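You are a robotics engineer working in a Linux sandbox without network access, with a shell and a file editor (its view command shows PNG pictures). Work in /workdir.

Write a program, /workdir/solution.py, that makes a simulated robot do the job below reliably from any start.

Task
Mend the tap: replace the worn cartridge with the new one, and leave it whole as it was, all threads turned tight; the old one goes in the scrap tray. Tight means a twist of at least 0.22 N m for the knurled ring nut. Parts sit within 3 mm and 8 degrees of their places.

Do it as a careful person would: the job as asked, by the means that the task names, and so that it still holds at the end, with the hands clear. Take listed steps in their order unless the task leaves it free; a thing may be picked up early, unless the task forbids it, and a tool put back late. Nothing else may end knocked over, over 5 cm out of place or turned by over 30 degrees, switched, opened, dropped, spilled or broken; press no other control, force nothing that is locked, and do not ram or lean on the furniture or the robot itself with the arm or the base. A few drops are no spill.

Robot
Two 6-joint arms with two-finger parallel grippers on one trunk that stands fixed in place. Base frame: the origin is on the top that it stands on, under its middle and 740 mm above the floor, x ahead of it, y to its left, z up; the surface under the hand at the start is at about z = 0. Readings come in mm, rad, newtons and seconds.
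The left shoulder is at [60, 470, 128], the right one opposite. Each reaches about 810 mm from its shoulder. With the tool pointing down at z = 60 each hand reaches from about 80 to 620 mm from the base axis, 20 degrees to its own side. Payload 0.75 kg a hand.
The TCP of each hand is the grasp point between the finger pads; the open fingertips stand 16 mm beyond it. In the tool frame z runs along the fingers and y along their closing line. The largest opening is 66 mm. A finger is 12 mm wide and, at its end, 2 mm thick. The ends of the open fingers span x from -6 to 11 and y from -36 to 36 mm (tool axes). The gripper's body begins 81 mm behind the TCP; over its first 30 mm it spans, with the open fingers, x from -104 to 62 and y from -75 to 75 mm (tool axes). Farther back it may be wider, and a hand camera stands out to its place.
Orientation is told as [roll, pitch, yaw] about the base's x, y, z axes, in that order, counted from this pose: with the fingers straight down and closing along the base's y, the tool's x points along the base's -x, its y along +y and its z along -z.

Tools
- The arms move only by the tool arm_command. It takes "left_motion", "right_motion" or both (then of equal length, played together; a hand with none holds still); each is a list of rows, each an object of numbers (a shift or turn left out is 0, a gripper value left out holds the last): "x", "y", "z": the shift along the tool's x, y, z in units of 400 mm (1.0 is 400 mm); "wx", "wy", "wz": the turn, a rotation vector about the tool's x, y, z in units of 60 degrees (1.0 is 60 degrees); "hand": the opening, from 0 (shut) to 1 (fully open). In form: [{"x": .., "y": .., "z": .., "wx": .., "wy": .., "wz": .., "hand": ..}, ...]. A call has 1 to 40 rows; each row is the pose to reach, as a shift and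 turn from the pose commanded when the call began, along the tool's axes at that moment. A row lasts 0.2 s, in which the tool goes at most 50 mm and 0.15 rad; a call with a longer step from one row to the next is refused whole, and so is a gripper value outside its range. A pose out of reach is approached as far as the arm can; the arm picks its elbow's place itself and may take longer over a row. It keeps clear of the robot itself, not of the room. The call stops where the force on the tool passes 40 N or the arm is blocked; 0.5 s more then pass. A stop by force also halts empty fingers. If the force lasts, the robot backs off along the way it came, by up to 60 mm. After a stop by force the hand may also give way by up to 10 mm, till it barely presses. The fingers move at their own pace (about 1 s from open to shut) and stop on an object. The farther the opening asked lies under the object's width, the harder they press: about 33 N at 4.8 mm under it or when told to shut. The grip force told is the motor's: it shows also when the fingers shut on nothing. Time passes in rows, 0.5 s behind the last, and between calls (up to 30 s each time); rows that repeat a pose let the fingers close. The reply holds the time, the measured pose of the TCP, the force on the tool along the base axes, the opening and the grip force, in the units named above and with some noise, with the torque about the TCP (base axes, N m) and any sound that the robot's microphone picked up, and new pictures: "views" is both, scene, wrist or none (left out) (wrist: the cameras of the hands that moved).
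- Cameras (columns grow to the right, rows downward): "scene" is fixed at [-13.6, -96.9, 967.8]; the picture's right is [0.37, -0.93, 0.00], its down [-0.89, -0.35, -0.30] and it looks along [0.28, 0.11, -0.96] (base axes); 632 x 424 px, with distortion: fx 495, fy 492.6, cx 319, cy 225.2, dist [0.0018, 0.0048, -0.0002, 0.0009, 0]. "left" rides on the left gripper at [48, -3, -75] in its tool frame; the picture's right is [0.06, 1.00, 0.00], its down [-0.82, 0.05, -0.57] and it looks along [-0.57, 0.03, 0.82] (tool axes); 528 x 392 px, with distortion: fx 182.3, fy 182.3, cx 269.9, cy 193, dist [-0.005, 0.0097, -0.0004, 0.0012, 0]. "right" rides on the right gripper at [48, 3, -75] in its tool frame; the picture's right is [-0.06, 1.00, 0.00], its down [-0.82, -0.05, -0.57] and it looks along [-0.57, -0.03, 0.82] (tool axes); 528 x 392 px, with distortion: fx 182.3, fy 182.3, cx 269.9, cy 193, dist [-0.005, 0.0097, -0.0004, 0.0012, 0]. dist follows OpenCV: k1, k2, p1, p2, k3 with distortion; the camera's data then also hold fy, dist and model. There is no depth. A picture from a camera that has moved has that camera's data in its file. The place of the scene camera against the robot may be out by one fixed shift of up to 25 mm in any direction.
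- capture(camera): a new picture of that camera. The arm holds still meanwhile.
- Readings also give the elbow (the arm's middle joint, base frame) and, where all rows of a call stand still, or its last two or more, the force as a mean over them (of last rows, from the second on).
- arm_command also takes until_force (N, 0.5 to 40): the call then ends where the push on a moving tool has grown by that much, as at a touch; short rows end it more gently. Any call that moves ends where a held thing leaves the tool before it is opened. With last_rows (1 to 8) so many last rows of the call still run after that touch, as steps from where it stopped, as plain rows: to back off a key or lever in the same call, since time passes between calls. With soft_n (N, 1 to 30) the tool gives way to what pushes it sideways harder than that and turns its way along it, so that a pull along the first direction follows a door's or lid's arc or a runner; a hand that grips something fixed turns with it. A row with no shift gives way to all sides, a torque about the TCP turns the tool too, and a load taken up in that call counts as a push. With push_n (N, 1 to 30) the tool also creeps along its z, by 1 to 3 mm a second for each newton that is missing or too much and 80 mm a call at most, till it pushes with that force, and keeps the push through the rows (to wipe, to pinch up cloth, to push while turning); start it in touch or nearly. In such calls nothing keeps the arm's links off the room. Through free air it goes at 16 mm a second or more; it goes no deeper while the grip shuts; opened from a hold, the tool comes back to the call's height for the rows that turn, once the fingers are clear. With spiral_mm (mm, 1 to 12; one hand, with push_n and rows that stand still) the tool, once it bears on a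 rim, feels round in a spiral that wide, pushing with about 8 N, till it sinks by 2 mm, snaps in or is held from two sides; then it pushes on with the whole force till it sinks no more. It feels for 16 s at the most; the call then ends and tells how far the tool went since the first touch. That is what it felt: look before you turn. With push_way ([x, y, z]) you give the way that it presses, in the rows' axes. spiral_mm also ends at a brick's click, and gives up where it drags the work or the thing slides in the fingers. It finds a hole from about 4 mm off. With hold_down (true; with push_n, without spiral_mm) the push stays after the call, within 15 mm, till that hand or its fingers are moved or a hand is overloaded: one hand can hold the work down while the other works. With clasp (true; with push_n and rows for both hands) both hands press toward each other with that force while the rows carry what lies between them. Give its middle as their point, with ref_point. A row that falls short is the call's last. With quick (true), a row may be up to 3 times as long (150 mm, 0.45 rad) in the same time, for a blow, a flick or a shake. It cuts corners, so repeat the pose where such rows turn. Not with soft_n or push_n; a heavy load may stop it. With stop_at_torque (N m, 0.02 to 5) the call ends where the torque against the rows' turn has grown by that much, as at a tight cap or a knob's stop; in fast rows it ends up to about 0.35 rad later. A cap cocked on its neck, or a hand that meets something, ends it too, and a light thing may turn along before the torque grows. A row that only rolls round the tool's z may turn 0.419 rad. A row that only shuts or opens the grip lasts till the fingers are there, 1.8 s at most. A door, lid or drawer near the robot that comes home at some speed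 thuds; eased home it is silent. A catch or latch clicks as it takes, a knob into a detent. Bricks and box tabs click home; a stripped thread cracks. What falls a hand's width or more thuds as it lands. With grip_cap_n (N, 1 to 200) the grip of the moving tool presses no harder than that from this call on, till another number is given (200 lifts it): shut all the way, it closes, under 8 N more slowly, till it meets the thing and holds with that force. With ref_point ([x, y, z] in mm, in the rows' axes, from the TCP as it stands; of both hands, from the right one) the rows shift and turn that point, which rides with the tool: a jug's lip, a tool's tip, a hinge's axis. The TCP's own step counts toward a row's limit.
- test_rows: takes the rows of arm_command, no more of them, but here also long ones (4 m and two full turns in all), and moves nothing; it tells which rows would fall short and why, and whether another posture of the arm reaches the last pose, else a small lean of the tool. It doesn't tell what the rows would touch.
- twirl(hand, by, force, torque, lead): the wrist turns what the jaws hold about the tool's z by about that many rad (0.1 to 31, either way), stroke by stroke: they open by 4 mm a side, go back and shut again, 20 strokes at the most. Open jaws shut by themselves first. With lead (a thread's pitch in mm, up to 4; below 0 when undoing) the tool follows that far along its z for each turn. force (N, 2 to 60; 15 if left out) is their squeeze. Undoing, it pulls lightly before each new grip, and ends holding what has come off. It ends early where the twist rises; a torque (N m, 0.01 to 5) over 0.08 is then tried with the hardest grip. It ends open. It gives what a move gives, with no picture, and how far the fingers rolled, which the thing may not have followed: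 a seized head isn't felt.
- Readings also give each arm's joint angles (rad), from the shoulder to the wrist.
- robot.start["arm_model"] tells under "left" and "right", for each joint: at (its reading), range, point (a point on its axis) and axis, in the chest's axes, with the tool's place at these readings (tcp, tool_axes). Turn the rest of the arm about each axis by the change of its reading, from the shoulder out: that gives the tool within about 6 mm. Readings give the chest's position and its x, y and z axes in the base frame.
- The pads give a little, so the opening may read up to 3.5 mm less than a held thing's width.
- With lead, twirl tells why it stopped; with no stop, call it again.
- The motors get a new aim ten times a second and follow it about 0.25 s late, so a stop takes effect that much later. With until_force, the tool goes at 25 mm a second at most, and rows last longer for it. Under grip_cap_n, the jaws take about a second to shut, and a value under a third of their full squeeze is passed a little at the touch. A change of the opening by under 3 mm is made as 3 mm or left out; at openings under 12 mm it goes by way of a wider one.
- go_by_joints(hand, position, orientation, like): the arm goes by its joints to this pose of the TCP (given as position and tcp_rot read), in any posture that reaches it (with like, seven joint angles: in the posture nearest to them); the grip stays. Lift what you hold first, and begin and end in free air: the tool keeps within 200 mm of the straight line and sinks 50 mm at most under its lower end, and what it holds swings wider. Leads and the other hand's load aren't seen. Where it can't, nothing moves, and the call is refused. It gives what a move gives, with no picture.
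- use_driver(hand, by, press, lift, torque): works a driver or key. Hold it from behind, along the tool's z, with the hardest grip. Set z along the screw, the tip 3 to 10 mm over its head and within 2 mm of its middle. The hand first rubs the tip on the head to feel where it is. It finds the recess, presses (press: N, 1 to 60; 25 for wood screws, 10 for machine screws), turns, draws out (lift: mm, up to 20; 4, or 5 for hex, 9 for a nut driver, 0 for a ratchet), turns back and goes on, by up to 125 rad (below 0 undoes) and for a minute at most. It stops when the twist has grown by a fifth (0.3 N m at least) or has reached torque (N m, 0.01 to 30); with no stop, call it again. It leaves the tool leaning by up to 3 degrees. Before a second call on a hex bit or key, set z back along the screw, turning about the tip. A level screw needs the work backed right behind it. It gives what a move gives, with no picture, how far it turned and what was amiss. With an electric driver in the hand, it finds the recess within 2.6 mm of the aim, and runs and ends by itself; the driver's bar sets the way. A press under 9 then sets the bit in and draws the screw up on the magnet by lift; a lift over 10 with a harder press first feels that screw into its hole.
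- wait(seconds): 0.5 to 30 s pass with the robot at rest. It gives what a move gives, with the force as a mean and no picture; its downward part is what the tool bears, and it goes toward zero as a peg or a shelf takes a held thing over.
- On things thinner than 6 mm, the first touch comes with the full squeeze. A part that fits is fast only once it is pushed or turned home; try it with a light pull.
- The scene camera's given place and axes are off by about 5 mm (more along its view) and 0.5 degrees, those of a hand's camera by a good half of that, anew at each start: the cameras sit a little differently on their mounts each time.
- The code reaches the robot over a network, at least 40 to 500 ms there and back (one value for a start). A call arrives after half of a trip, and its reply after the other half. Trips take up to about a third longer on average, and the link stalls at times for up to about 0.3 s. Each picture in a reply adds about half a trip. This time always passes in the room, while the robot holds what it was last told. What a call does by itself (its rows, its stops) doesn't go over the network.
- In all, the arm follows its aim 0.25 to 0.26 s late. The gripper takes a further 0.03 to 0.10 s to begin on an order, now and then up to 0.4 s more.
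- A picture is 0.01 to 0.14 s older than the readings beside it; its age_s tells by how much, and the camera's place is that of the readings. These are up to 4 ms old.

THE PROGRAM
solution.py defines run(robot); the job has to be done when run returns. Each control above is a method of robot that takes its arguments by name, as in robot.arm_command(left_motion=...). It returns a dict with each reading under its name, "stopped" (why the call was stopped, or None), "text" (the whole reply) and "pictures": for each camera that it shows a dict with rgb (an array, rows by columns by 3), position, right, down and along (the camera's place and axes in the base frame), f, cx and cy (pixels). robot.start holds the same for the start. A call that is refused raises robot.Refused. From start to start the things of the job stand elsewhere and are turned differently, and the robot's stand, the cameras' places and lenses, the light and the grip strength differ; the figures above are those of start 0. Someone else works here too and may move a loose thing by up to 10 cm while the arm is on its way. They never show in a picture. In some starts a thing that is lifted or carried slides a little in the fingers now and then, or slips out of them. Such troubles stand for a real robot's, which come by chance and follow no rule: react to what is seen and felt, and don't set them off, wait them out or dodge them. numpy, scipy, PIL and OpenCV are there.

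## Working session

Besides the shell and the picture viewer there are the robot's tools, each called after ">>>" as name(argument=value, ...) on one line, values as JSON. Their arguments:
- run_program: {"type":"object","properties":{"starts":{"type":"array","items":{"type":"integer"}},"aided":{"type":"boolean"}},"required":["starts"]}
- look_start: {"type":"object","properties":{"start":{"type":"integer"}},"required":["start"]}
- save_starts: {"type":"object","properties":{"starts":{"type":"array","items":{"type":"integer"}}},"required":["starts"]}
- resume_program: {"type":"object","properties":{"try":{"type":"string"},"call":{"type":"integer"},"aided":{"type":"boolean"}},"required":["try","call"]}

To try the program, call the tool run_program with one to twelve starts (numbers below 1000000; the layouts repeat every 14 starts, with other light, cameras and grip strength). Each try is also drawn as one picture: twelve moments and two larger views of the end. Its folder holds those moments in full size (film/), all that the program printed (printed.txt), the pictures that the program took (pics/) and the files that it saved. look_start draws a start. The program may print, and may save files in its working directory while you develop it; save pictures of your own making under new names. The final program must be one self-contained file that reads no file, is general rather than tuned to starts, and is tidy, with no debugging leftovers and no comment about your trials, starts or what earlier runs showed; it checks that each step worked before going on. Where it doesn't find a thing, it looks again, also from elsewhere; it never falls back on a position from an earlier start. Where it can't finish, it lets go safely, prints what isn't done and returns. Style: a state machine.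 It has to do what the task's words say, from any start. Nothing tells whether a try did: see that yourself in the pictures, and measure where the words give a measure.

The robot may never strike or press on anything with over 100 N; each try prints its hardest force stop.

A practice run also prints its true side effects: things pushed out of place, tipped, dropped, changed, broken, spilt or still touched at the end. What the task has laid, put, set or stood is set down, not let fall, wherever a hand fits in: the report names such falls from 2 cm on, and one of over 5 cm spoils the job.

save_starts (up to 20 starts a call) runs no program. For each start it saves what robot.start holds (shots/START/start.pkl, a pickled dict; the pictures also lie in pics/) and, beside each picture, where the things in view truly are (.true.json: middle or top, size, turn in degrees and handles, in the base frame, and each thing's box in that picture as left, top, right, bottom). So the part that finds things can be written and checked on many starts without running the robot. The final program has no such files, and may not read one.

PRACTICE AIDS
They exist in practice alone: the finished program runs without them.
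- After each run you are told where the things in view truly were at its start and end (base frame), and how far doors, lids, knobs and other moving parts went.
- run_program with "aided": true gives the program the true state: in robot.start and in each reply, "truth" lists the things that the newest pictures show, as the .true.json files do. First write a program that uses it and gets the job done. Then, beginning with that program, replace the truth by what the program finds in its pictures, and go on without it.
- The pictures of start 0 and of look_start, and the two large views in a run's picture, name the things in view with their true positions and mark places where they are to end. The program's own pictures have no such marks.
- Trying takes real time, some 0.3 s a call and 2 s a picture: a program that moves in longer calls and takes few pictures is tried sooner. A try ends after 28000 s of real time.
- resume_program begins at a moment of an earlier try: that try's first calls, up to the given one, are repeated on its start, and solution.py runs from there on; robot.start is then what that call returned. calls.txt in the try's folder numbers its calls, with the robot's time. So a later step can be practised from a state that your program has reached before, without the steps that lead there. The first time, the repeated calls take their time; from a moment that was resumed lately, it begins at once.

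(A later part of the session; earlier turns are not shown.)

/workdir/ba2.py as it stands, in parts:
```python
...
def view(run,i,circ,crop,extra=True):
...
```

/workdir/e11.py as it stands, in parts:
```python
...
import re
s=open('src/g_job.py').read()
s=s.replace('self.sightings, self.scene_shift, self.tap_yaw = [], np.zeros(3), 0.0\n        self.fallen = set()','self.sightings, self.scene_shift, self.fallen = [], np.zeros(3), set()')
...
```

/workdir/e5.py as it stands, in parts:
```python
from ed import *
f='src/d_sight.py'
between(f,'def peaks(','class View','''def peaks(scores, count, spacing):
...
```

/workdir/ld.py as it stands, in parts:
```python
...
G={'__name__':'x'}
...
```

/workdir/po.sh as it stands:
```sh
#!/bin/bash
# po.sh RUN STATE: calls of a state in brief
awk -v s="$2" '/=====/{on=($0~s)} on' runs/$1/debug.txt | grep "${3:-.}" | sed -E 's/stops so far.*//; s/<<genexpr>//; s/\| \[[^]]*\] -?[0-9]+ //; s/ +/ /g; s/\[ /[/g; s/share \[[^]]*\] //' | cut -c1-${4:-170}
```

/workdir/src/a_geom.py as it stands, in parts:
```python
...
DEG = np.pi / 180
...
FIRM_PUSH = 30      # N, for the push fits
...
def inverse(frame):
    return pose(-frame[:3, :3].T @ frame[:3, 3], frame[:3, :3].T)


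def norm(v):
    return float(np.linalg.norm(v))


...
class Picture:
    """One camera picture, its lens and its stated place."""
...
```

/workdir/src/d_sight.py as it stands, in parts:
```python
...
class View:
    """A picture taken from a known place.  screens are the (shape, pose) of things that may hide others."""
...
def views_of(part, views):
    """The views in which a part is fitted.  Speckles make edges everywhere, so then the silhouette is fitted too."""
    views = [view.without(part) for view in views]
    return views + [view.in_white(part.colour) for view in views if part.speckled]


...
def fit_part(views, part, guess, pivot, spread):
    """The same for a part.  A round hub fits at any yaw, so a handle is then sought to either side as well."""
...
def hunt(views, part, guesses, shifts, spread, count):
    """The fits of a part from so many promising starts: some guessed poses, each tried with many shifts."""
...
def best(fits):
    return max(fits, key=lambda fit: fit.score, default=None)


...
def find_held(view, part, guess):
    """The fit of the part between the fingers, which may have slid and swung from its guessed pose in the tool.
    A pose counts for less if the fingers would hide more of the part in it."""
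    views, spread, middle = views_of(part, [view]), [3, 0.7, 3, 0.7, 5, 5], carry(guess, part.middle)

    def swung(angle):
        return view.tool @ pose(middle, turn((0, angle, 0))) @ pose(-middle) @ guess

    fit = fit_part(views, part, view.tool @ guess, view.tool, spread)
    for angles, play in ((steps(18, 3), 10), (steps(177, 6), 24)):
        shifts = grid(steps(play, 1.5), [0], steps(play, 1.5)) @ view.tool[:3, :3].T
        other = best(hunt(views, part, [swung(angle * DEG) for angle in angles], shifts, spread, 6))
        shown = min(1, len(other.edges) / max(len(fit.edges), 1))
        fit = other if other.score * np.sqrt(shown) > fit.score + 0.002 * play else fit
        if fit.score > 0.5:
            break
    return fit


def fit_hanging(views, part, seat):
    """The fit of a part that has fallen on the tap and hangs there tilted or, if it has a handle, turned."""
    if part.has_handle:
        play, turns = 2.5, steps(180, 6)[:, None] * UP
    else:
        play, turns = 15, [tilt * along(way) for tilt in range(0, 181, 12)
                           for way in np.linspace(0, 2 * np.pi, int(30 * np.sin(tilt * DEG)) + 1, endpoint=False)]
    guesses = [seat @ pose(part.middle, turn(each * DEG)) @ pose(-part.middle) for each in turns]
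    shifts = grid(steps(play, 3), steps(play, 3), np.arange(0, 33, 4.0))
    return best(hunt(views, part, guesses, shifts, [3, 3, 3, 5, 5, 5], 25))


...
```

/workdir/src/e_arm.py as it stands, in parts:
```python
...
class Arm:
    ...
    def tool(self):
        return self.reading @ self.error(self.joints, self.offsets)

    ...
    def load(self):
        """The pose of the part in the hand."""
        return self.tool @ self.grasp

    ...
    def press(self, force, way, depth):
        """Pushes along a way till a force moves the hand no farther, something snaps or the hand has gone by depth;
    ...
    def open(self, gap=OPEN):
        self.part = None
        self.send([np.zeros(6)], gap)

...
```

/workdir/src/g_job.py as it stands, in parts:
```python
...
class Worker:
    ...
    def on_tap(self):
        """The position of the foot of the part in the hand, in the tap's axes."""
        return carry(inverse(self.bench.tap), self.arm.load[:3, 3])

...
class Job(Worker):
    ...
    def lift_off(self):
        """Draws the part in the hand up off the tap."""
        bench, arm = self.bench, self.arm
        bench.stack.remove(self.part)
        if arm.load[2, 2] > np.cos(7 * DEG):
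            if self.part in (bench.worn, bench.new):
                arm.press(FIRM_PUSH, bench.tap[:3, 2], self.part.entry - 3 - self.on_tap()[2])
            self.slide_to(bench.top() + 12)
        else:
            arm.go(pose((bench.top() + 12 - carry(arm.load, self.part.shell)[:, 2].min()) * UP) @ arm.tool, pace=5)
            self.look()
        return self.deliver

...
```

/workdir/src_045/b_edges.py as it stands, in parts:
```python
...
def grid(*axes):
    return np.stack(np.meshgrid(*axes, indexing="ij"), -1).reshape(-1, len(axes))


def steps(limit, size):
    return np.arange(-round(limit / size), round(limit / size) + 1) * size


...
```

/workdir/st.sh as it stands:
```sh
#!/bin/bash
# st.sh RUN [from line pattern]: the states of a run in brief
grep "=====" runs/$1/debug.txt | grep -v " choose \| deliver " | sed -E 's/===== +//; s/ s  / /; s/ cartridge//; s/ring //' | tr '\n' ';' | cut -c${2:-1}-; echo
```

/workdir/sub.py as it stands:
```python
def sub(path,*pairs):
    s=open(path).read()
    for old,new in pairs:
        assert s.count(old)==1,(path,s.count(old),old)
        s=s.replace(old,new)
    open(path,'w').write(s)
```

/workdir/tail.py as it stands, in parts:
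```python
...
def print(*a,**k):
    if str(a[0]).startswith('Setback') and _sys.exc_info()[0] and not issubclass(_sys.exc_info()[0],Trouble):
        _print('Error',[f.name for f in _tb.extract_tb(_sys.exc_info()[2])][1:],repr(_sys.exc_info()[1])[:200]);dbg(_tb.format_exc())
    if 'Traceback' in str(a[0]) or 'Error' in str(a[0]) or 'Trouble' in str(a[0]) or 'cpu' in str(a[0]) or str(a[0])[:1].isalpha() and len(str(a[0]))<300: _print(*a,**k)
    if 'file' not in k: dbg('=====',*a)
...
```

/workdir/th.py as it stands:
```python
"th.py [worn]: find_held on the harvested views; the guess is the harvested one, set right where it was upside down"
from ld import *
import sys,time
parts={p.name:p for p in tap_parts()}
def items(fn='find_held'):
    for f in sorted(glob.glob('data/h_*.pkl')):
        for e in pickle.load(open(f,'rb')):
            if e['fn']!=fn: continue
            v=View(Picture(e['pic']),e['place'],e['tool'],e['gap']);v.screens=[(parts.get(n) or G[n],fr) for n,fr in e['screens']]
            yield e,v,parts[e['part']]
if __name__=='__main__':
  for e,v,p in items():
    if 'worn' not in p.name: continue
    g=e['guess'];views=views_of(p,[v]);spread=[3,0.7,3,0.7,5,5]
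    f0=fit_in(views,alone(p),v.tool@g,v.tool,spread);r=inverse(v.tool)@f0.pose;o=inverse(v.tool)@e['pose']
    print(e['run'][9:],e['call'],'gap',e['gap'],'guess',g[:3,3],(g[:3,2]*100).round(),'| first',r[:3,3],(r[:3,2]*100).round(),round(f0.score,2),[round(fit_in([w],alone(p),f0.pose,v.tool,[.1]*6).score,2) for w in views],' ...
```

>>> run_program(starts=[135,107,133,140,141,123], aided=true)

```text
start 135: the program ran to its end; ended at 562 s after 330 calls; force stops 0; side effects: none; picture: runs/048_start135/film.png
truly, at the start (base frame, mm): new cartridge middle [194.0, -82.0, 31.0], turned 82.0 degrees; chrome shroud middle [215.0, 50.0, 99.0], turned -90.0 degrees; tap lever middle [215.0, 18.0, 137.0], turned -90.0 degrees; scrap tray top [225.0, -300.0, 4.0], turned -90.0 degrees; mixer tap leaflet middle [417.0, -116.0, 133.0], turned -84.0 degrees; scrap tray middle [225.0, -300.0, 15.0], turned -90.0 degrees
truly, at the end (base frame, mm): chrome shroud middle [215.0, 50.0, 99.0], turned -80.0 degrees; tap lever middle [215.0, 18.0, 137.0], turned -90.0 degrees; worn cartridge middle [228.0, -298.0, 35.0], turned -59.0 degrees; scrap tray top [225.0, -300.0, 4.0], turned -90.0 degrees; scrap tray middle [225.0, -300.0, 15.0], turned -90.0 degrees; mixer tap leaflet middle [417.0, -116.0, 133.0], turned -84.0 degrees
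The tap is mended.
cpu 33

start 107: the program ran to its end; ended at 730 s after 352 calls; force stops 0; side effects: none; picture: runs/048_start107/film.png
truly, at the start (base frame, mm): new cartridge middle [194.0, -82.0, 31.0], turned 82.0 degrees; chrome shroud middle [215.0, 50.0, 99.0], turned -90.0 degrees; tap lever middle [215.0, 18.0, 137.0], turned -90.0 degrees; scrap tray top [225.0, -300.0, 4.0], turned -90.0 degrees; mixer tap leaflet middle [417.0, -116.0, 133.0], turned -84.0 degrees; scrap tray middle [225.0, -300.0, 15.0], turned -90.0 degrees
truly, at the end (base frame, mm): chrome shroud middle [215.0, 50.0, 99.0], turned -86.0 degrees; tap lever middle [215.0, 18.0, 137.0], turned -90.0 degrees; worn cartridge middle [224.0, -303.0, 35.0], turned -162.0 degrees; scrap tray top [225.0, -300.0, 4.0], turned -90.0 degrees; scrap tray middle [225.0, -300.0, 15.0], turned -90.0 degrees; mixer tap leaflet middle [417.0, -116.0, 133.0], turned -84.0 degrees
Setback: the ring nut slipped in the fingers
The tap is mended.
cpu 48

start 133: the program ran to its end; ended at 756 s after 374 calls; force stops 0; side effects: none; picture: runs/048_start133/film.png
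truly, at the start (base frame, mm): new cartridge middle [209.0, -262.0, 31.0], turned 65.0 degrees; chrome shroud middle [215.0, -50.0, 99.0], turned -90.0 degrees; tap lever middle [215.0, -82.0, 137.0], turned -90.0 degrees; scrap tray top [225.0, -400.0, 4.0], turned -90.0 degrees; scrap tray middle [225.0, -400.0, 15.0], turned -90.0 degrees; mixer tap leaflet middle [536.0, -167.0, 133.0], turned -90.0 degrees
truly, at the end (base frame, mm): chrome shroud middle [215.0, -50.0, 99.0], turned -108.0 degrees; tap lever middle [213.0, -81.0, 137.0], turned -93.0 degrees; worn cartridge middle [224.0, -398.0, 35.0], turned -33.0 degrees; scrap tray top [225.0, -400.0, 4.0], turned -90.0 degrees; scrap tray middle [225.0, -400.0, 15.0], turned -90.0 degrees; mixer tap leaflet middle [536.0, -167.0, 133.0], turned -90.0 degrees
The tap is mended.
cpu 46

start 140: the program ran to its end; ended at 566 s after 329 calls; force stops 0; side effects: none; picture: runs/048_start140/film.png
truly, at the start (base frame, mm): new cartridge middle [325.0, 1.0, 31.0], turned 120.0 degrees; chrome shroud middle [215.0, 50.0, 99.0], turned -90.0 degrees; tap lever middle [215.0, 18.0, 137.0], turned -90.0 degrees; scrap tray top [212.0, -259.0, 4.0], turned -172.0 degrees; scrap tray middle [212.0, -259.0, 15.0], turned -172.0 degrees; mixer tap leaflet middle [569.0, -110.0, 133.0], turned -110.0 degrees
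truly, at the end (base frame, mm): chrome shroud middle [215.0, 50.0, 99.0], turned -91.0 degrees; tap lever middle [215.0, 18.0, 137.0], turned -90.0 degrees; worn cartridge middle [215.0, -262.0, 35.0], turned -71.0 degrees; scrap tray top [212.0, -259.0, 4.0], turned -172.0 degrees; scrap tray middle [212.0, -259.0, 15.0], turned -172.0 degrees
The tap is mended.
cpu 32

start 141: the program ran to its end; ended at 536 s after 314 calls; force stops 0; side effects: none; picture: runs/048_start141/film.png
truly, at the start (base frame, mm): new cartridge middle [130.0, -47.0, 31.0], turned 175.0 degrees; chrome shroud middle [165.0, 100.0, 99.0], turned -90.0 degrees; tap lever middle [165.0, 68.0, 137.0], turned -90.0 degrees; mixer tap leaflet middle [412.0, -135.0, 133.0], turned -75.0 degrees; scrap tray middle [122.0, -197.0, 15.0], turned -130.0 degrees
truly, at the end (base frame, mm): chrome shroud middle [165.0, 100.0, 99.0], turned -90.0 degrees; tap lever middle [165.0, 68.0, 137.0], turned -90.0 degrees; worn cartridge middle [126.0, -201.0, 35.0], turned -166.0 degrees; scrap tray top [122.0, -197.0, 4.0], turned -130.0 degrees; scrap tray middle [122.0, -197.0, 15.0], turned -130.0 degrees; mixer tap leaflet middle [412.0, -135.0, 133.0], turned -75.0 degrees
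The tap is mended.
cpu 34

start 123: the program ran to its end; ended at 650 s after 326 calls; force stops 0; side effects: none; picture: runs/048_start123/film.png
truly, at the start (base frame, mm): new cartridge middle [251.0, -192.0, 31.0], turned 149.0 degrees; chrome shroud middle [215.0, -50.0, 99.0], turned -90.0 degrees; tap lever middle [215.0, -82.0, 137.0], turned -90.0 degrees; scrap tray top [225.0, -400.0, 4.0], turned -90.0 degrees; scrap tray middle [225.0, -400.0, 15.0], turned -90.0 degrees; mixer tap leaflet middle [510.0, -324.0, 133.0], turned -86.0 degrees
truly, at the end (base frame, mm): new cartridge middle [215.0, -51.0, 109.0], turned -28.0 degrees; chrome shroud middle [215.0, -50.0, 99.0], turned -89.0 degrees; tap lever middle [214.0, -81.0, 137.0], turned -92.0 degrees; worn cartridge middle [225.0, -400.0, 35.0], turned -31.0 degrees; scrap tray top [225.0, -400.0, 4.0], turned -90.0 degrees; scrap tray middle [225.0, -400.0, 15.0], turned -90.0 degrees; mixer tap leaflet middle [510.0, -324.0, 133.0], turned -86.0 degrees
Setback: the new cartridge is not where it was
The tap is mended.
cpu 49
```

```bash
cd /workdir; for r in 135 107 133 140 141 123; do echo "## $r"; ./st.sh 048_start$r | sed -E 's/;[0-9]+ (lift_off|park|take_off) (lever|shroud|nut)//g' | cut -c1-800; done; for r in 135 133 140; do echo "#### $r"; ./po.sh 048_start$r "lift_off worn|put_on new" "press\|slide_to<lift" 150 | sed -E 's/Tz -?[0-9.]+ //; s/part@tap//'; done
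```

```text
## 135
0 survey ;43 take_stock ;113 unscrew nut;194 take_off worn;207 lift_off worn;219 park worn;234 fetch worn;247 scrap worn;262 check_tray worn;262 fetch new;284 park new;295 fetch new;312 put_on new;338 check_seat new;it sits -0.2 mm over its seat;340 fetch nut;351 put_on nut;385 tighten nut;the nut took a twist of 0.43 N m;476 fetch shroud;486 put_on shroud;516 check_seat shroud;it sits -0.6 mm over its seat and has snapped in;518 fetch lever;528 put_on lever;555 check_seat lever;it sits -0.4 mm over its seat and has snapped in;The tap is mended.;cpu 33;

## 107
0 survey ;49 take_stock ;133 unscrew nut;Setback: the nut slipped in the fingers;209 recover nut;212 unscrew nut;286 take_off worn;298 lift_off worn;314 park worn;331 fetch worn;350 scrap worn;368 check_tray worn;369 fetch new;392 park new;406 fetch new;428 put_on new;464 check_seat new;it sits 0.2 mm over its seat;466 fetch nut;480 put_on nut;523 tighten nut;the nut took a twist of 0.44 N m;628 fetch shroud;641 put_on shroud;675 check_seat shroud;it sits 0.4 mm over its seat and has snapped in;678 fetch lever;691 put_on lever;722 check_seat lever;it sits -0.6 mm over its seat and has snapped in;The tap is mended.;cpu 48;

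## 133
0 survey ;54 take_stock ;148 unscrew nut;250 take_off worn;268 lift_off worn;286 scrap worn;306 check_tray worn;307 fetch new;328 put_on new;361 check_seat new;it sits -0.9 mm over its seat;363 fetch nut;384 put_on nut;433 tighten nut;the nut took a twist of 0.51 N m;534 fetch shroud;557 put_on shroud;598 check_seat shroud;it sits 24.7 mm over its seat;678 put_on shroud;705 check_seat shroud;it sits -1.0 mm over its seat and has snapped in;707 fetch lever;720 put_on lever;744 check_seat lever;it sits 0.2 mm over its seat and has snapped in;The tap is mended.;cpu 46;

## 140
0 survey ;44 take_stock ;120 unscrew nut;200 take_off worn;213 lift_off worn;229 park worn;242 fetch worn;258 scrap worn;272 check_tray worn;273 fetch new;296 put_on new;324 check_seat new;it sits -0.8 mm over its seat;325 fetch nut;336 put_on nut;370 tighten nut;the nut took a twist of 0.45 N m;479 fetch shroud;490 put_on shroud;519 check_seat shroud;it sits -0.3 mm over its seat and has snapped in;521 fetch lever;532 put_on lever;560 check_seat lever;it sits 0.2 mm over its seat and has snapped in;The tap is mended.;cpu 32;

## 141
0 survey ;43 take_stock ;114 unscrew nut;195 take_off worn;210 lift_off worn;219 park worn;235 fetch worn;253 scrap worn;267 check_tray worn;268 fetch new;292 put_on new;319 check_seat new;it sits 0.6 mm over its seat;321 fetch nut;331 put_on nut;364 tighten nut;the nut took a twist of 0.44 N m;459 fetch shroud;469 put_on shroud;494 check_seat shroud;it sits -0.0 mm over its seat and has snapped in;496 fetch lever;508 put_on lever;530 check_seat lever;it sits -0.0 mm over its seat and has snapped in;The tap is mended.;cpu 34;

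## 123
0 survey ;54 take_stock ;135 unscrew nut;222 take_off worn;242 lift_off worn;254 scrap worn;272 check_tray worn;273 fetch new;286 missing new;Setback: the new is not where it was;286 recover new;289 search new;335 fetch new;360 put_on new;396 check_seat new;it sits 0.2 mm over its seat;398 fetch nut;410 put_on nut;451 tighten nut;the nut took a twist of 0.46 N m;555 fetch shroud;566 put_on shroud;596 check_seat shroud;it sits -1.2 mm over its seat and has snapped in;599 fetch lever;611 put_on lever;638 check_seat lever;it sits 0.2 mm over its seat and has snapped in;The tap is mended.;cpu 49;

#### 135
114 208.8 press<lift_off l 4 [-2.1 1.1 -7.8] 0  [-0.1 0.4 77.6] [-0. 0.4] F [-0.5 0.1 -1.1] gap 33.7 
115 210.1 press<lift_off l 4 [-2.1 1.1 -7.8] 0  [-0.1 0.4 77.6] [-0. 0.4] F [-3.1 5.7 -11.6] gap 33.7 
116 211.5 press<lift_off l 4 [-2.1 1.1 -7.8] 0  [-0. 0.5 79. ] [-0. 0.4] F [-2.2 4.2 -12.6] gap 33.7 
117 212.8 press<lift_off l 4 [-2. 1.1 -9.2] 0  [0.3 0.4 80.2] [-0. 0.4] F [-1.1 1.6 -16.1] gap 33.7 
118 214.2 press<lift_off l 4 [-2.1 1.1 -9.1] 0  [0.7 0.4 81.8] [-0. 0.4] F [-0.3 -1. -18.6] gap 33.7 
119 215.6 press<lift_off l 4 [-2. 1.1 -9.5] 0  [1.2 0.2 85.3] [-0.1 0.4] F [-1.5 0.1 -21.7] gap 33.7 
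120 216.9 press<lift_off l 4 [0. 0.1 -3.6] 0  [9.8 4.7 118. ] [-4.4 -1.2] F [0.3 -1.8 -3.3] gap 33.7 
121 218.3 press<lift_off l 4 [11.3 -5.4 13.4] 0  [-3.6 0.3 114.2] [0.4 0.5] F [-3.4 9.5 -3.9] gap 33.7 
122 219.2 step<slide_to<lift_off l 2 [-4.4 -2.3 6.2] 0  [1.2 -0.5 110.6] [-0. 0.2] F [-1.9 3.2 1.2] gap 33.7 
185 326.3 press<put_on l 4 [2. -1.1 7.8] 0  [-0.1 0.3 89.1] [0.2 -0.5] F [-1.3 5.4 10.2] gap 33.3 
186 327.6 press<put_on l 4 [-0.1 -0.1 2.7] 0  [-0.1 0.3 89.1] [0.2 -0.5] F [0.3 1. 15.9] gap 33.3 
187 329.0 press<put_on l 4 [2. -1.1 7.7] 0  [-0.1 0.4 84.1] [0.5 -0.5] F [0.3 3.5 15.9] gap 33.3 
188 330.4 press<put_on l 4 [-0.1 -0.1 5. ] 0  [-0. 0.2 82.5] [0.4 -0.5] F [1.1 -3.2 20.1] gap 33.3 
189 331.8 press<put_on l 4 [2.1 -1.2 9.3] 0  [-0.4 0.3 78.5] [0.5 -0.4] F [2. -4.8 28.8] gap 33.3 
190 333.1 press<put_on l 4 [-0. -0. 4.] 0  [-0.4 0.4 77.4] [0.3 -0.3] F [2.1 -4.8 33.3] gap 33.3 
191 334.5 press<put_on l 4 [-6.7 3.6 -26.9] 0  [-0.2 0.3 77.4] [0.2 -0.5] F [1.7 -1. 5.4] gap 33.3 
#### 133
130 269.9 press<lift_off r 4 [1.9 1.1 -7.6] 0  [-0.2 0.2 77.5] [-0.1 0.5] F [-0.5 -2.7 -4.3] gap 33.6 
131 271.4 press<lift_off r 4 [1.9 1.1 -7.7] 0  [-0.2 0.2 77.5] [-0.1 0.5] F [-0.7 -1. -11.7] gap 33.6 
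132 272.9 press<lift_off r 4 [1.9 1.1 -7.7] 0  [-0.1 0.2 77.5] [-0.1 0.7] F [2.2 4.6 -13.9] gap 33.6 
133 274.4 press<lift_off r 4 [1.9 1.1 -7.7] 0  [-0.1 0.2 78.4] [-0.1 0.7] F [-1. -2.4 -21.7] gap 33.6 
134 275.9 press<lift_off r 4 [2. 1.1 -8.7] 0  [-0.5 0.7 80.2] [0.1 0.7] F [-0.1 -0.3 -23. ] gap 33.6 
135 277.5 press<lift_off r 4 [1.9 1.2 -9.6] 0  [-0.8 0.3 82.8] [0.1 0.7] F [-0.8 0.1 -24.7] gap 33.6 
136 279.0 press<lift_off r 4 [-0.1 -0.1 -2.7] 0  [-0.9 0.6 83.7] [0.1 0.7] F [1.7 6.2 -23.3] gap 33.6 
137 280.5 press<lift_off r 4 [1.9 1.1 -8.7] 0  [-1.3 0.5 86.7] [0.1 0.7] F [2.1 7.6 -26.3] gap 33.6 
138 282.0 press<lift_off r 4 [-0.1 0.1 -3.1] 0  [-11.5 3.6 126.5] [5.3 -1. ] F [-0.4 -0.1 -3.6] gap 33.6 
139 283.5 press<lift_off r 4 [-12. -5.8 14. ] 0  [2.4 -0.6 121.1] [-0.3 0.9] F [-3.9 -9.9 -3.4] gap 33.3 
140 284.9 step<slide_to<lift_off r 3 [2.8 -1.4 10.6] 0  [-2.3 0.4 116.1] [0.1 0.2] F [0.7 1.5 3.2] gap 33.3 
141 285.8 step<slide_to<lift_off r 1 [-2.5 -0.9 0.2] 0  [-0. -0. 105.4] [-0.2 -0.1] F [4.1 10.3 1.9] gap 33.3 
172 346.0 press<put_on r 4 [-1.9 -1.2 7.6] 0  [-0. -0.2 88. ] [0.6 -0.3] F [0.2 2.8 16.3] gap 33.6 
173 347.5 press<put_on r 4 [0.1 -0.1 3.4] 0  [-0.2 -0.1 87.3] [0.7 -0.3] F [0.7 2.5 17. ] gap 33.6 
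174 349.0 press<put_on r 4 [-2. -1.2 8.3] 0  [0. -0. 82.3] [0.6 -0.2] F [1.7 5.1 18.9] gap 33.6 
175 350.6 press<put_on r 4 [0.1 -0.2 5. ] 0  [0. -0.1 78.7] [0.6 -0.2] F [0.9 4.9 19.3] gap 33.6 
176 352.1 press<put_on r 4 [0. -0.1 3.6] 0  [-0.2 -0.1 77.8] [0.9 -0.3] F [0.7 6.2 26.1] gap 33.6 
177 353.6 press<put_on r 4 [-1.8 -1.1 7.2] 0  [-0.5 0. 77.6] [1. -0.3] F [0. 1.7 28.9] gap 33.6 
178 355.1 press<put_on r 4 [-1. -0.5 3.6] 0  [-0.5 0.1 77.4] [1. -0.3] F [0.4 2. 32.5] gap 33.6 
179 356.6 press<put_on r 4 [7.2 4.5 -30.2] 0  [-0.4 0.1 77.2] [1. -0.3] F [2.2 5.7 6.7] gap 33.6 
#### 140
115 214.4 press<lift_off l 4 [-2.2 0.7 -7.7] 0  [-0.2 0.6 77.3] [-0.2 0.5] F [-0.4 3. -3.1] gap 33.6 
116 215.8 press<lift_off l 4 [-2.2 0.7 -7.7] 0  [-0. 0.5 77.3] [-0.2 0.5] F [0.7 -0.6 -7.2] gap 33.6 
117 217.2 press<lift_off l 4 [-2.2 0.6 -7.7] 0  [-0. 0.5 77.4] [-0.2 0.5] F [1. -2.7 -13.1] gap 33.6 
118 218.6 press<lift_off l 4 [-2.2 0.7 -7.8] 0  [0. 0.3 78.2] [-0.2 0.5] F [1.1 -1.6 -17.3] gap 33.6 
119 220.0 press<lift_off l 4 [-2.2 0.6 -8.6] 0  [0.8 0.4 79.4] [-0.4 0.5] F [1. -1. -20.9] gap 33.6 
120 221.4 press<lift_off l 4 [-2.3 0.6 -9. ] 0  [1. 0.4 82.8] [-0.2 0.6] F [0.4 0.1 -24.1] gap 33.6 
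121 222.8 press<lift_off l 4 [0. -0.2 -3.5] 0  [0.9 0.5 85.6] [-0.2 0.6] F [2.5 -5.7 -22.3] gap 33.6 
122 224.2 press<lift_off l 4 [-0.1 -0.1 -2.8] 0  [1.3 0.5 86.2] [-0.2 0.6] F [2. -6.9 -23.1] gap 33.6 
123 225.6 press<lift_off l 4 [-2.2 0.6 -8.4] 0  [11.9 3.1 127.4] [-5.7 -1.3] F [0.5 -1.5 -3.7] gap 33.6 
124 227.0 press<lift_off l 4 [12.7 -4.7 12.4] 0  [-2.5 -1.2 123.8] [0.2 0.7] F [-2.6 9.1 -3.6] gap 33.6 
125 228.2 step<slide_to<lift_off l 3 [-2.5 0.6 10.2] 0  [0.8 1.3 117.9] [-0.3 -0.2] F [1.1 -1.2 2.6] gap 33.6 
126 229.4 step<slide_to<lift_off l 3 [0.3 -1.8 9.4] 0  [1.2 -0.5 108.8] [-0.2 -0.1] F [0.5 -1.4 2.9] gap 33.6 
175 312.5 press<put_on l 4 [2.2 -0.6 7.7] 0  [0.4 0.5 88.1] [-0.1 0.2] F [0.2 1.4 11.3] gap 33.6 
176 313.9 press<put_on l 4 [-0. 0.1 3.2] 0  [0.3 0.5 86.2] [-0.1 0.2] F [0.7 -1.1 14.1] gap 33.6 
177 315.3 press<put_on l 4 [2.3 -0.6 9.5] 0  [-0.6 -0.1 78.4] [0.2 0.3] F [-1. 1.7 13.9] gap 33.6 
178 316.8 press<put_on l 4 [0. 0.3 7.7] 0  [-0.5 0. 78.4] [-0. 0.3] F [0.9 -1.5 26.6] gap 33.6 
179 318.2 press<put_on l 4 [1.9 -0.5 5.9] 0  [-0.5 0.1 78.1] [-0. 0.2] F [1.1 -1.2 33.2] gap 33.6 
180 319.6 press<put_on l 4 [-6.9 1.9 -25.3] 0  [-0.3 -0.1 78.2] [-0.1 0.2] F [1. 0.9 9.3] gap 33.6 
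```

```bash
cd /workdir && ./po.sh 048_start133 "put_on shroud|check_seat shroud|fetch shroud" "put_on\|find_held\|find_on_tap\|find_again" 185 | sed -E 's/Tz -?[0-9.]+ //; s/part@tap//' | head -42; for r in 135 107 133 140 141 123; do grep "find_held \['worn" runs/048_start$r/debug.txt | head -1 | sed -E "s/share \[[^]]*\]//; s/ +/ /g" | cut -c1-170; done
```

```text
 find_again ['shroud'] [114.9 -168.5 -0.2] axis [0. -0. 100.] 1v yaw -128.3 72 rise 0 score 0.65 ('TRUE', [114.0, -172.0, 21.0], 0)
 find_held ['shroud'] [-0.8 -0.1 27.9] axis [3. 0. -100.] 1v yaw -175.4 53 rise 0 score 0.74 ('TRUE', [113.0, -173.0, 41.0], 0)
===== 557 s put_on shroud
265 561.7 go<travel<put_on r 18 [48.8 7.4 -11.4] 102 F [-1.9 -7.7 -1.2] gap 54.6 
266 566.0 go<travel<put_on r 18 [-1.1 -40.2 -87.2] 83 F [0.1 0.5 -5.7] gap 54.6 
267 570.4 go<travel<put_on r 18 [-50.5 -2. -25.4] 98  [17.4 -14.3 148.6] [-0.3 0. ] F [-3.6 -7.5 -2.3] gap 54.6 
268 573.3 go<travel<put_on r 11 [1.1 17.6 -17.7] 40  [1.8 -0.1 153.8] [-0.8 0. ] F [0.3 0.1 -4.8] gap 54.6 
269 574.2 look<look<put_on r 1 [0. 0. 0.] 0  [1.5 -0.1 154.5] [-0.6 0. ] F [0. 0.8 -5.6] gap 54.6 
 find_held ['shroud'] [-0.1 -0.1 27.4] axis [2. -0. -100.] 1v yaw -175.7 53 rise 0 score 0.73 ('TRUE', [214.0, -50.0, 177.0], 1)
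270 576.5 step<slide_to<lower_on<put_on r 7 [0.8 -2. 24. ] 0  [-1.4 0.7 147.8] [0.5 -0.2] F [0.3 1.7 4. ] gap 54.6 
271 577.9 step<slide_to<lower_on<put_on r 3 [-0.7 -0.9 9.9] 0  [-0.9 0.4 138.5] [-0.1 0. ] F [0.8 1.2 3.2] gap 54.6 
272 578.8 step<slide_to<lower_on<put_on r 1 [-1.5 -0.7 2.4] 0  [-0.3 -1.1 128.8] [0.1 0.4] F [2.6 7.8 2.9] gap 54.6 
273 579.7 look<look<lower_on<put_on r 1 [0. 0. 0.] 0  [0. -1.2 128.3] [-0. 0.4] F [3.4 8.5 1.5] gap 54.6 
 find_held ['shroud'] [-2.7 0.5 28.9] axis [6. -1. -100.] 1v yaw -175.8 55 rise 0 score 0.76 ('TRUE', [213.0, -50.0, 151.0], 1)
274 580.9 step<lower_on<put_on r 1 [1.6 -0.2 2.7] 0  [0.1 -0.6 121.1] [-0.3 0.1] F [4.6 12.4 0.8] gap 54.6 
275 582.0 step<lower_on<put_on r 2 [-0.2 0.5 13.5] 0  [-0.2 -0.6 119.3] [-0.2 0.3] F [-0.4 1.2 3.1] gap 54.6 
276 582.9 step<lower_on<put_on r 1 [-0.5 0.9 2.6] 0  [0.4 0.2 116.2] [-0.2 0.3] F [0.6 1.6 4.7] gap 54.6 
277 583.8 step<lower_on<put_on r 1 [0.5 -1.4 3.5] 0  [0.3 0.1 112.7] [-0.2 0.3] F [-0.5 1.1 3.9] gap 54.6 
278 584.7 step<lower_on<put_on r 1 [0.1 -0.5 3.6] 0  [-0.5 0.3 111.3] [0. 0.3] F [0.4 1.4 5.7] gap 54.6 
279 585.6 step<lower_on<put_on r 1 [-0.2 -0.4 0.8] 0  [-2. 0.8 110.1] [0.3 0.2] F [1.6 4.5 9. ] gap 54.6 
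280 586.6 step<lower_on<put_on r 1 [-1.8 -1.1 -4.7] 0  [-2.1 0.8 109.8] [0.8 -0.1] F [6.1 12.2 7.5] gap 54.6 
281 587.7 step<lower_on<put_on r 2 [0.1 0.2 15. ] 0  [-3.1 1.5 106.3] [1.7 -0.5] F [2.9 6.6 14.6] gap 54.3 
282 589.2 press<put_on r 4 [-2.5 -1.1 7.8] 0  [-0.8 1. 100. ] [0.9 -0.2] F [1.7 3.3 14.2] gap 54.3 
283 590.8 press<put_on r 4 [-0.2 0. 6.2] 0  [-0.8 1. 99.8] [1. -0.] F [1.9 1.6 21.5] gap 54.3 
284 592.3 press<put_on r 4 [-2.5 -1.1 7.9] 0  [-0.7 0.9 99.4] [1. -0.] F [1.9 0.4 31. ] gap 54.3 
285 593.8 press<put_on r 4 [7.5 3.2 -26.1] 0  [-0.6 1. 99.2] [1.1 -0.1] F [1.5 -0.1 7.6] gap 54.3 
286 595.3 open<let_go<put_on r 1 [0. 0. 0.] 0 tcp@tap [-0.8 0.8 128.2] [-4.6 -0.9] F [-1.8 -0.7 -0.3] gap 66.1 
287 596.9 go<let_go<put_on r 4 [-1.4 3.7 -56.7] 0 tcp@tap [2.9 -0.3 170.6] [-5. -1.] F [-0.3 0.2 -5.2] gap 66.1 
288 597.8 open<let_go<put_on r 1 [0. 0. 0.] 0 tcp@tap [2.9 -0.2 171.1] [-5. -1.] F [0.1 2. -4.8] gap 66.1 
 find_on_tap ['shroud'] [216.9 -47.1 95.7] axis [-0. 0. 100.] 1v yaw -89.9 72 rise 17.12 score 0.32 ('TRUE', [215.0, -47.0, 124.0], 11)
 find_on_tap ['shroud'] [216.4 -47.3 103.1] axis [3. 19. 98.] 4v yaw -91.0 72 rise 24.71 score 0.63 ('TRUE', [215.0, -47.0, 124.0], 11)
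===== 678 s put_on shroud
320 680.4 go<travel<put_on r 10 [-3.9 -2.7 -2.2] 11  [0.1 -0.4 157.3] [-0.4 0.4] F [1.2 0.8 -4.5] gap 55.2 
321 681.3 look<look<put_on r 1 [0. 0. 0.] 0  [-0.1 -0.3 158.4] [-0.3 0.4] F [0.4 0.1 -5.4] gap 55.2 
 find_held ['shroud'] [0.1 -0.5 29. ] axis [3. -0. -100.] 1v yaw -166.0 54 rise 0 score 0.64 ('TRUE', [214.0, -49.0, 180.0], 1)
322 683.3 step<slide_to<lower_on<put_on r 5 [-1.4 -2. 18.2] 0  [-1.2 0.2 149.1] [0.3 -0.4] F [3.7 7.5 3.3] gap 55.2 
323 684.8 step<slide_to<lower_on<put_on r 4 [-0.5 1. 15. ] 0  [-0.4 -0.6 140.1] [0.3 -0.3] F [0.8 1.6 4. ] gap 55.2 
324 686.1 step<slide_to<lower_on<put_on r 3 [-0.3 0.5 11. ] 0  [-0.6 -0.8 130. ] [0.2 0.2] F [0.1 1.8 3.6] gap 55.2 
325 687.2 step<slide_to<lower_on<put_on r 2 [-0.5 1. 4.6] 0  [0.2 0.3 125. ] [0.2 -0. ] F [1.6 1.9 3.2] gap 55.2 
326 688.1 look<look<lower_on<put_on r 1 [0. 0. 0.] 0  [0.3 0.3 124.7] [0.2 -0. ] F [0.7 2. 2.8] gap 55.2 
 find_held ['shroud'] [-0.3 -0.6 29.3] axis [4. 0. -100.] 1v yaw -165.9 55 rise 0 score 0.68 ('TRUE', [215.0, -50.0, 147.0], 1)
327 689.3 step<lower_on<put_on r 1 [0.8 -2.7 4.8] 0  [1.2 0.3 119.5] [-0. 0.] F [1.7 2.4 3.3] gap 55.2 
 find_held ['worn cartridge'] [ 4.1 -0. 35.2] axis [-13. 1. -99.] 1v yaw 178.4 106 rise 0 score 0.56 ('TRUE', [113.0, -55.0, 61.0], 9)
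 find_held ['worn cartridge'] [ 5.3 -0.3 35.6] axis [-19. 2. -98.] 1v yaw 175.6 105 rise 0 score 0.55 ('TRUE', [112.0, -51.0, 54.0], 12)
 find_held ['worn cartridge'] [-2.7 -0.6 36.1] axis [ 20. 1. -98.] 1v yaw -174.0 116 rise 0 score 0.59 ('TRUE', [217.0, -387.0, 73.0], 9)
 find_held ['worn cartridge'] [ 5.5 -0.4 34.5] axis [-15. 2. -99.] 1v yaw -179.9 106 rise 0 score 0.51 ('TRUE', [120.0, -71.0, 61.0], 11)
 find_held ['worn cartridge'] [ 1.5 0.2 37. ] axis [ -1. 0. -100.] 1v yaw 178.0 114 rise 0 score 0.46 ('TRUE', [227.0, -8.0, 48.0], 2)
 find_held ['worn cartridge'] [-0.8 -0.1 35.9] axis [ 6. -0. -100.] 1v yaw -170.2 112 rise 0 score 0.61 ('TRUE', [229.0, -394.0, 78.0], 3)
```

```bash
cd /workdir && python3 - <<'E'
from sub import sub
sub('src/g_job.py',('''            if self.part in (bench.worn, bench.new):
                arm.press(FIRM_PUSH, bench.tap[:3, 2], self.part.entry - 3 - self.on_tap()[2])
''',''))
E
export OMP_NUM_THREADS=1
(python3 harv2.py 048_start135 048_start107 048_start133 > /tmp/h1.txt 2>&1 &) ; python3 harv2.py 048_start140 048_start141 048_start123; sleep 15; cat /tmp/h1.txt
cat > th3.py <<'E'
"th3.py: where the near search of find_held displaces the first fit"
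from th import *
from multiprocessing import Pool
IT=[e for f in sorted(glob.glob('data/h_*.pkl')) for e in pickle.load(open(f,'rb')) if e['fn']=='find_held' and 'worn' not in e['part']]
def one(k):
    e=IT[k];v=View(Picture(e['pic']),e['place'],e['tool'],e['gap']);v.screens=[(parts.get(n) or G[n],fr) for n,fr in e['screens']];part=parts[e['part']]
    guess=e['guess'];views,spread=views_of(part,[v]),[3,0.7,3,0.7,5,5]
    f=fit_part(views,part,v.tool@guess,v.tool,spread);o=find_held(v,part,guess)
    def s(T): r=inverse(v.tool)@T;return f"x{r[0,3]:5.1f} z{r[2,3]:5.1f} a{r[0,2]/DEG:5.1f} t{np.arccos(min(1,T[2,2]))/DEG:4.1f}"
    d=norm((f.pose-o.pose)[:3,3]);g=norm(((v.tool@guess)-f.pose)[:3,3])
    return part.name,d,g,f.score,f"{e['run'][1:3]}_{e['run'][9:]:4s}{e['call']:4d} {part.name[:6]:6s} true t{e['truth'] and e['truth'][1]} | {s(v.tool@guess)} | {f.score:.2f} {s(f.pose)} | {o.score:.2f} {s(o.pose)}"
with Pool(2) as P: r=P.map(one,range(len(IT)))
for n in('new cartridge','ring nut','shroud','lever'):
    x=np.array([a[1:4] for a in r if a[0]==n]);print(n,len(x),'first score pct',np.percentile(x[:,2],[5,25,50,75]).round(2).tolist(),'displaced >1mm',(x[:,0]>1).sum(),'first moved >1.5',(x[:,1]>1.5).sum())
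for a in r:
    if a[1]>1.2: print(a[-1])
E
timeout 450 python3 th3.py
```

```text
048_start140 23 329 330
048_start141 23 314 315
048_start123 21 326 327
048_start135 26 330 331
048_start107 27 352 353
048_start133 23 374 375
new cartridge 79 first score pct [0.64, 0.71, 0.74, 0.77] displaced >1mm 5 first moved >1.5 12
ring nut 77 first score pct [0.56, 0.69, 0.76, 0.81] displaced >1mm 1 first moved >1.5 12
shroud 75 first score pct [0.6, 0.75, 0.78, 0.81] displaced >1mm 8 first moved >1.5 8
lever 75 first score pct [0.42, 0.68, 0.73, 0.77] displaced >1mm 14 first moved >1.5 15
47_107  171 new ca true t1 | x -0.5 z 22.0 a  8.0 t 1.0 | 0.57 x -0.3 z 21.5 a  9.1 t 1.8 | 0.80 x -1.5 z 25.4 a  8.5 t 1.3
47_107  355 shroud true t0 | x  3.1 z 25.5 a -0.1 t 0.4 | 0.75 x  2.5 z 25.9 a  0.5 t 0.6 | 0.80 x  0.6 z 26.9 a  2.4 t 2.6
47_123   38 lever  true t2 | x  1.7 z 16.9 a  0.1 t 1.4 | 0.34 x -0.5 z 21.2 a  2.2 t 1.1 | 0.59 x  2.9 z 22.0 a  0.4 t 2.0
47_123  243 shroud true t0 | x  1.3 z 27.6 a  0.6 t 0.6 | 0.75 x  0.1 z 28.4 a  1.8 t 1.8 | 0.78 x -1.2 z 29.1 a  3.0 t 3.0
47_123  276 lever  true t1 | x  2.1 z 15.9 a  0.4 t 0.9 | 0.67 x  2.1 z 16.0 a  0.4 t 0.8 | 0.70 x  3.1 z 13.6 a -0.2 t 1.5
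47_126   33 lever  true t2 | x  1.0 z 16.4 a -0.2 t 1.6 | 0.44 x  1.4 z 18.4 a -0.6 t 1.3 | 0.66 x -0.9 z 22.1 a  1.2 t 3.4
47_128  318 lever  true t0 | x  1.5 z 18.8 a  0.2 t 0.1 | 0.81 x  1.1 z 17.7 a -0.2 t 0.5 | 0.85 x  1.4 z 16.3 a  0.2 t 0.1
47_133   37 lever  true t1 | x  1.6 z 17.3 a -0.0 t 1.1 | 0.66 x  1.5 z 17.2 a  0.5 t 1.0 | 0.68 x  2.2 z 16.0 a -0.1 t 1.2
47_133  252 shroud true t1 | x  2.0 z 27.2 a  1.6 t 0.4 | 0.59 x  2.5 z 27.4 a  1.1 t 0.2 | 0.67 x  1.1 z 29.1 a  2.1 t 2.1
47_134   69 lever  true t90 | x  2.0 z 11.4 a  0.1 t86.6 | 0.58 x  3.0 z 10.0 a  0.0 t86.6 | 0.70 x  0.3 z 12.6 a -0.2 t86.1
47_134   94 lever  true t0 | x  0.7 z 19.9 a -0.3 t 0.1 | 0.57 x  1.0 z 18.9 a -1.3 t 0.9 | 0.78 x  1.4 z 16.5 a -0.3 t 0.1
47_134  226 new ca true t1 | x  1.7 z 60.4 a  0.7 t 0.6 | 0.26 x  2.7 z 60.5 a  0.7 t 0.6 | 0.85 x 10.1 z 55.2 a  0.8 t 0.6
47_134  353 shroud true t0 | x  2.4 z 27.9 a  0.3 t 0.3 | 0.59 x  2.4 z 27.8 a -0.2 t 0.3 | 0.69 x  0.5 z 29.2 a  0.3 t 0.3
47_134  386 lever  true t0 | x  1.2 z 19.6 a  0.3 t 0.4 | 0.57 x  1.4 z 17.7 a -0.4 t 1.2 | 0.71 x  2.0 z 15.4 a  0.4 t 0.4
47_135  272 new ca true t1 | x  0.5 z 36.2 a -0.5 t 0.5 | 0.77 x  0.3 z 36.5 a -0.5 t 0.6 | 0.80 x  0.5 z 35.0 a  0.6 t 1.3
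47_139   37 lever  true t2 | x  2.0 z 18.3 a  0.5 t 1.3 | 0.38 x  0.6 z 22.6 a -0.1 t 1.6 | 0.59 x  2.8 z 21.9 a  0.2 t 1.6
47_139  152 new ca true t0 | x  2.1 z 35.9 a  0.2 t 1.0 | 0.57 x  3.0 z 36.9 a  0.1 t 1.0 | 0.72 x  2.1 z 40.1 a -0.2 t 0.6
47_140  274 ring n true t4 | x  0.4 z 18.0 a  0.4 t 0.1 | 0.31 x  1.5 z 18.6 a -1.5 t 1.9 | 0.61 x  1.6 z 20.6 a -4.2 t 4.5
47_141  272 shroud true t1 | x  0.5 z 29.7 a  0.7 t 0.0 | 0.71 x  1.1 z 29.3 a  0.0 t 0.6 | 0.74 x  2.7 z 28.5 a -1.6 t 2.2
47_141  301 lever  true t0 | x  2.4 z 16.8 a  0.2 t 0.2 | 0.76 x  2.3 z 16.8 a  0.2 t 0.3 | 0.79 x  1.7 z 18.2 a  1.0 t 1.0
48_123   36 lever  true t2 | x  1.5 z 16.1 a  0.4 t 1.7 | 0.24 x -0.5 z 20.5 a  1.5 t 1.0 | 0.60 x  1.6 z 21.3 a  0.7 t 2.8
48_123  269 shroud true t0 | x  1.3 z 28.5 a  0.3 t 0.5 | 0.80 x  0.6 z 28.8 a  1.0 t 0.9 | 0.85 x -0.9 z 29.6 a  2.6 t 2.4
48_133  273 shroud true t1 | x -0.1 z 27.4 a  1.1 t 0.0 | 0.72 x -0.3 z 27.6 a  1.4 t 0.3 | 0.76 x -2.7 z 28.9 a  3.7 t 2.6
48_135   34 lever  true t1 | x  0.4 z 18.1 a -0.0 t 0.8 | 0.68 x -0.0 z 18.6 a  0.5 t 1.3 | 0.71 x -1.8 z 21.1 a  1.9 t 2.9
48_140  271 shroud true t1 | x  1.2 z 28.5 a  1.0 t 0.7 | 0.79 x  0.8 z 28.6 a  1.5 t 0.5 | 0.81 x -1.0 z 29.4 a  3.4 t 2.0
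48_141  166 new ca true t0 | x  2.1 z 37.1 a  0.3 t 0.9 | 0.68 x  2.4 z 37.6 a -0.3 t 0.4 | 0.72 x  1.1 z 36.1 a  2.3 t 2.8
```

```bash
cd /workdir && python3 - <<'E'
from sub import sub
s=open('src/d_sight.py').read()
old=s[s.index('    for angles, play in ((steps(18, 3), 10)'):s.index('def fit_hanging')]
sub('src/d_sight.py',(old,'''    for angles, play, enough in ((steps(18, 3), 10, 0.7), (steps(177, 6), 24, 0.5)):
        if fit.score > enough:
            break
        shifts = grid(steps(play, 1.5), [0], steps(play, 1.5)) @ view.tool[:3, :3].T
        other = best(hunt(views, part, [swung(angle * DEG) for angle in angles], shifts, spread, 6))
        shown = min(1, len(other.edges) / max(len(fit.edges), 1))
        fit = other if other.score * np.sqrt(shown) > fit.score + 0.07 else fit
    return fit


'''))
E
./build.sh; python3 lint.py; ls snaps | tail -30; cat p.py | head -3; cat drop.py | head -30; cat runs/046_start139/printed.txt | sed -n 18,50p
```

```text
undefined self in top
undefined part in top
2284 lines; longest 120
020_start0_289.pkl
023_start6_133.pkl
030_start3_244.pkl
033_start0_22.pkl
033_start0_48.pkl
033_start1_23.pkl
033_start1_49.pkl
033_start5_25.pkl
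033_start5_52.pkl
033_start6_25.pkl
033_start6_52.pkl
037_start5_76.pkl
041_start0_52.pkl
041_start1_51.pkl
041_start6_74.pkl
042_start0_61.pkl
SEED=2;DROPS='lever0 shroud0 ring0 worn0 new1 ring1 shroud1 lever1';OFF=(0,14);LEAN=(0,35);AWAY=0.6
# dev: lets parts fall now and then during the real job.  SEED, DROPS = the deliveries at which it does; AWAY = share of drops in transit
def _patch(job):
# dev: lets each part fall once, then lets the job stand it up again.  MODE 'lean' or 'tap'
def _patch(job):
    rng=np.random.default_rng(SEED);bench=job.bench;todo=[p for n in PARTS.split() for p in bench.parts if p.name.split()[0]==n]
    real_choose,real_deliver=job.choose,job.deliver;S=dict(dropped=False,t=0,tries=0)
    def true(p): 
        t=next((t for k,t in _TRUTH.items() if p.name.split()[0 if 'cart' in p.name else -1] in k),None);return t and (t['centre'],t['tilt'])
    def nxt(how):
        p=todo.pop(0);print(f'Result {p.name} {how} after {job.link.readings["t"]-S["t"]:.0f} s, true {true(p)}');S.update(dropped=False,tries=0)
    def choose():
        if not todo: return None
        p=job.part=todo[0]
        if S['dropped']:
            S['tries']+=1
            if S.get('up') and p in bench.loose and bench.loose[p][2,2]>0.9 : nxt('STANDS');return choose()
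            if S['tries']>9:
                if p in bench.stack: return None
                nxt('FAILED');todo[:]=[q for q in todo if q is not p];return choose()
        if p in bench.stack: return job.unscrew if p is bench.nut else job.take_off
        return job.fetch if p in bench.loose else job.search
    def deliver():
        p,arm=job.part,job.arm
        if S['dropped']:
            S['up']=-arm.grasp[2,2]>0.97;dbg('   true',true(p));return job.park
        S.update(dropped=True,up=False,t=job.link.readings['t'])
        if MODE=='tap':
            off=rng.uniform(*OFF)*along(rng.uniform(0,6.3));job.travel(pose(off)@bench.mounting(arm,bench.top()+rng.uniform(12,22),job.bench.hand_yaw))
            part=arm.part;arm.open(arm.width+6);arm.send([np.zeros(6)]*5);arm.send([np.zeros(6)],0);arm.part=part
            print(f'Dropped {p.name} off {off}');return job.recover
        spot=bench.free_spots([arm],np.array([300,-200*np.sign(-arm.chain.shoulder[1]),0.]))[0]
        for k in range(300):
   225 s  choose ring nut
   225 s  take_off worn cartridge
   243 s  lift_off worn cartridge
Setback: the worn cartridge slipped in the fingers
   249 s  recover worn cartridge
   251 s  park worn cartridge
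   272 s  choose worn cartridge
   272 s  search worn cartridge
   292 s  choose worn cartridge
   292 s  fetch worn cartridge
   333 s  deliver worn cartridge
   333 s  scrap worn cartridge
Setback: the worn cartridge slipped in the fingers
   339 s  recover worn cartridge
   342 s  choose worn cartridge
   342 s  take_off worn cartridge
   370 s  missing worn cartridge
Setback: the worn cartridge is not where it was
   370 s  recover worn cartridge
   399 s  choose worn cartridge
   399 s  search worn cartridge
   474 s  choose worn cartridge
   474 s  fetch worn cartridge
Setback: no hand can get at the worn cartridge
   484 s  recover worn cartridge
   489 s  choose worn cartridge
   489 s  fetch worn cartridge
Setback: no hand can get at the worn cartridge
   489 s  recover worn cartridge
   492 s  choose worn cartridge
   492 s  fetch worn cartridge
Setback: no hand can get at the worn cartridge
   492 s  recover worn cartridge
```

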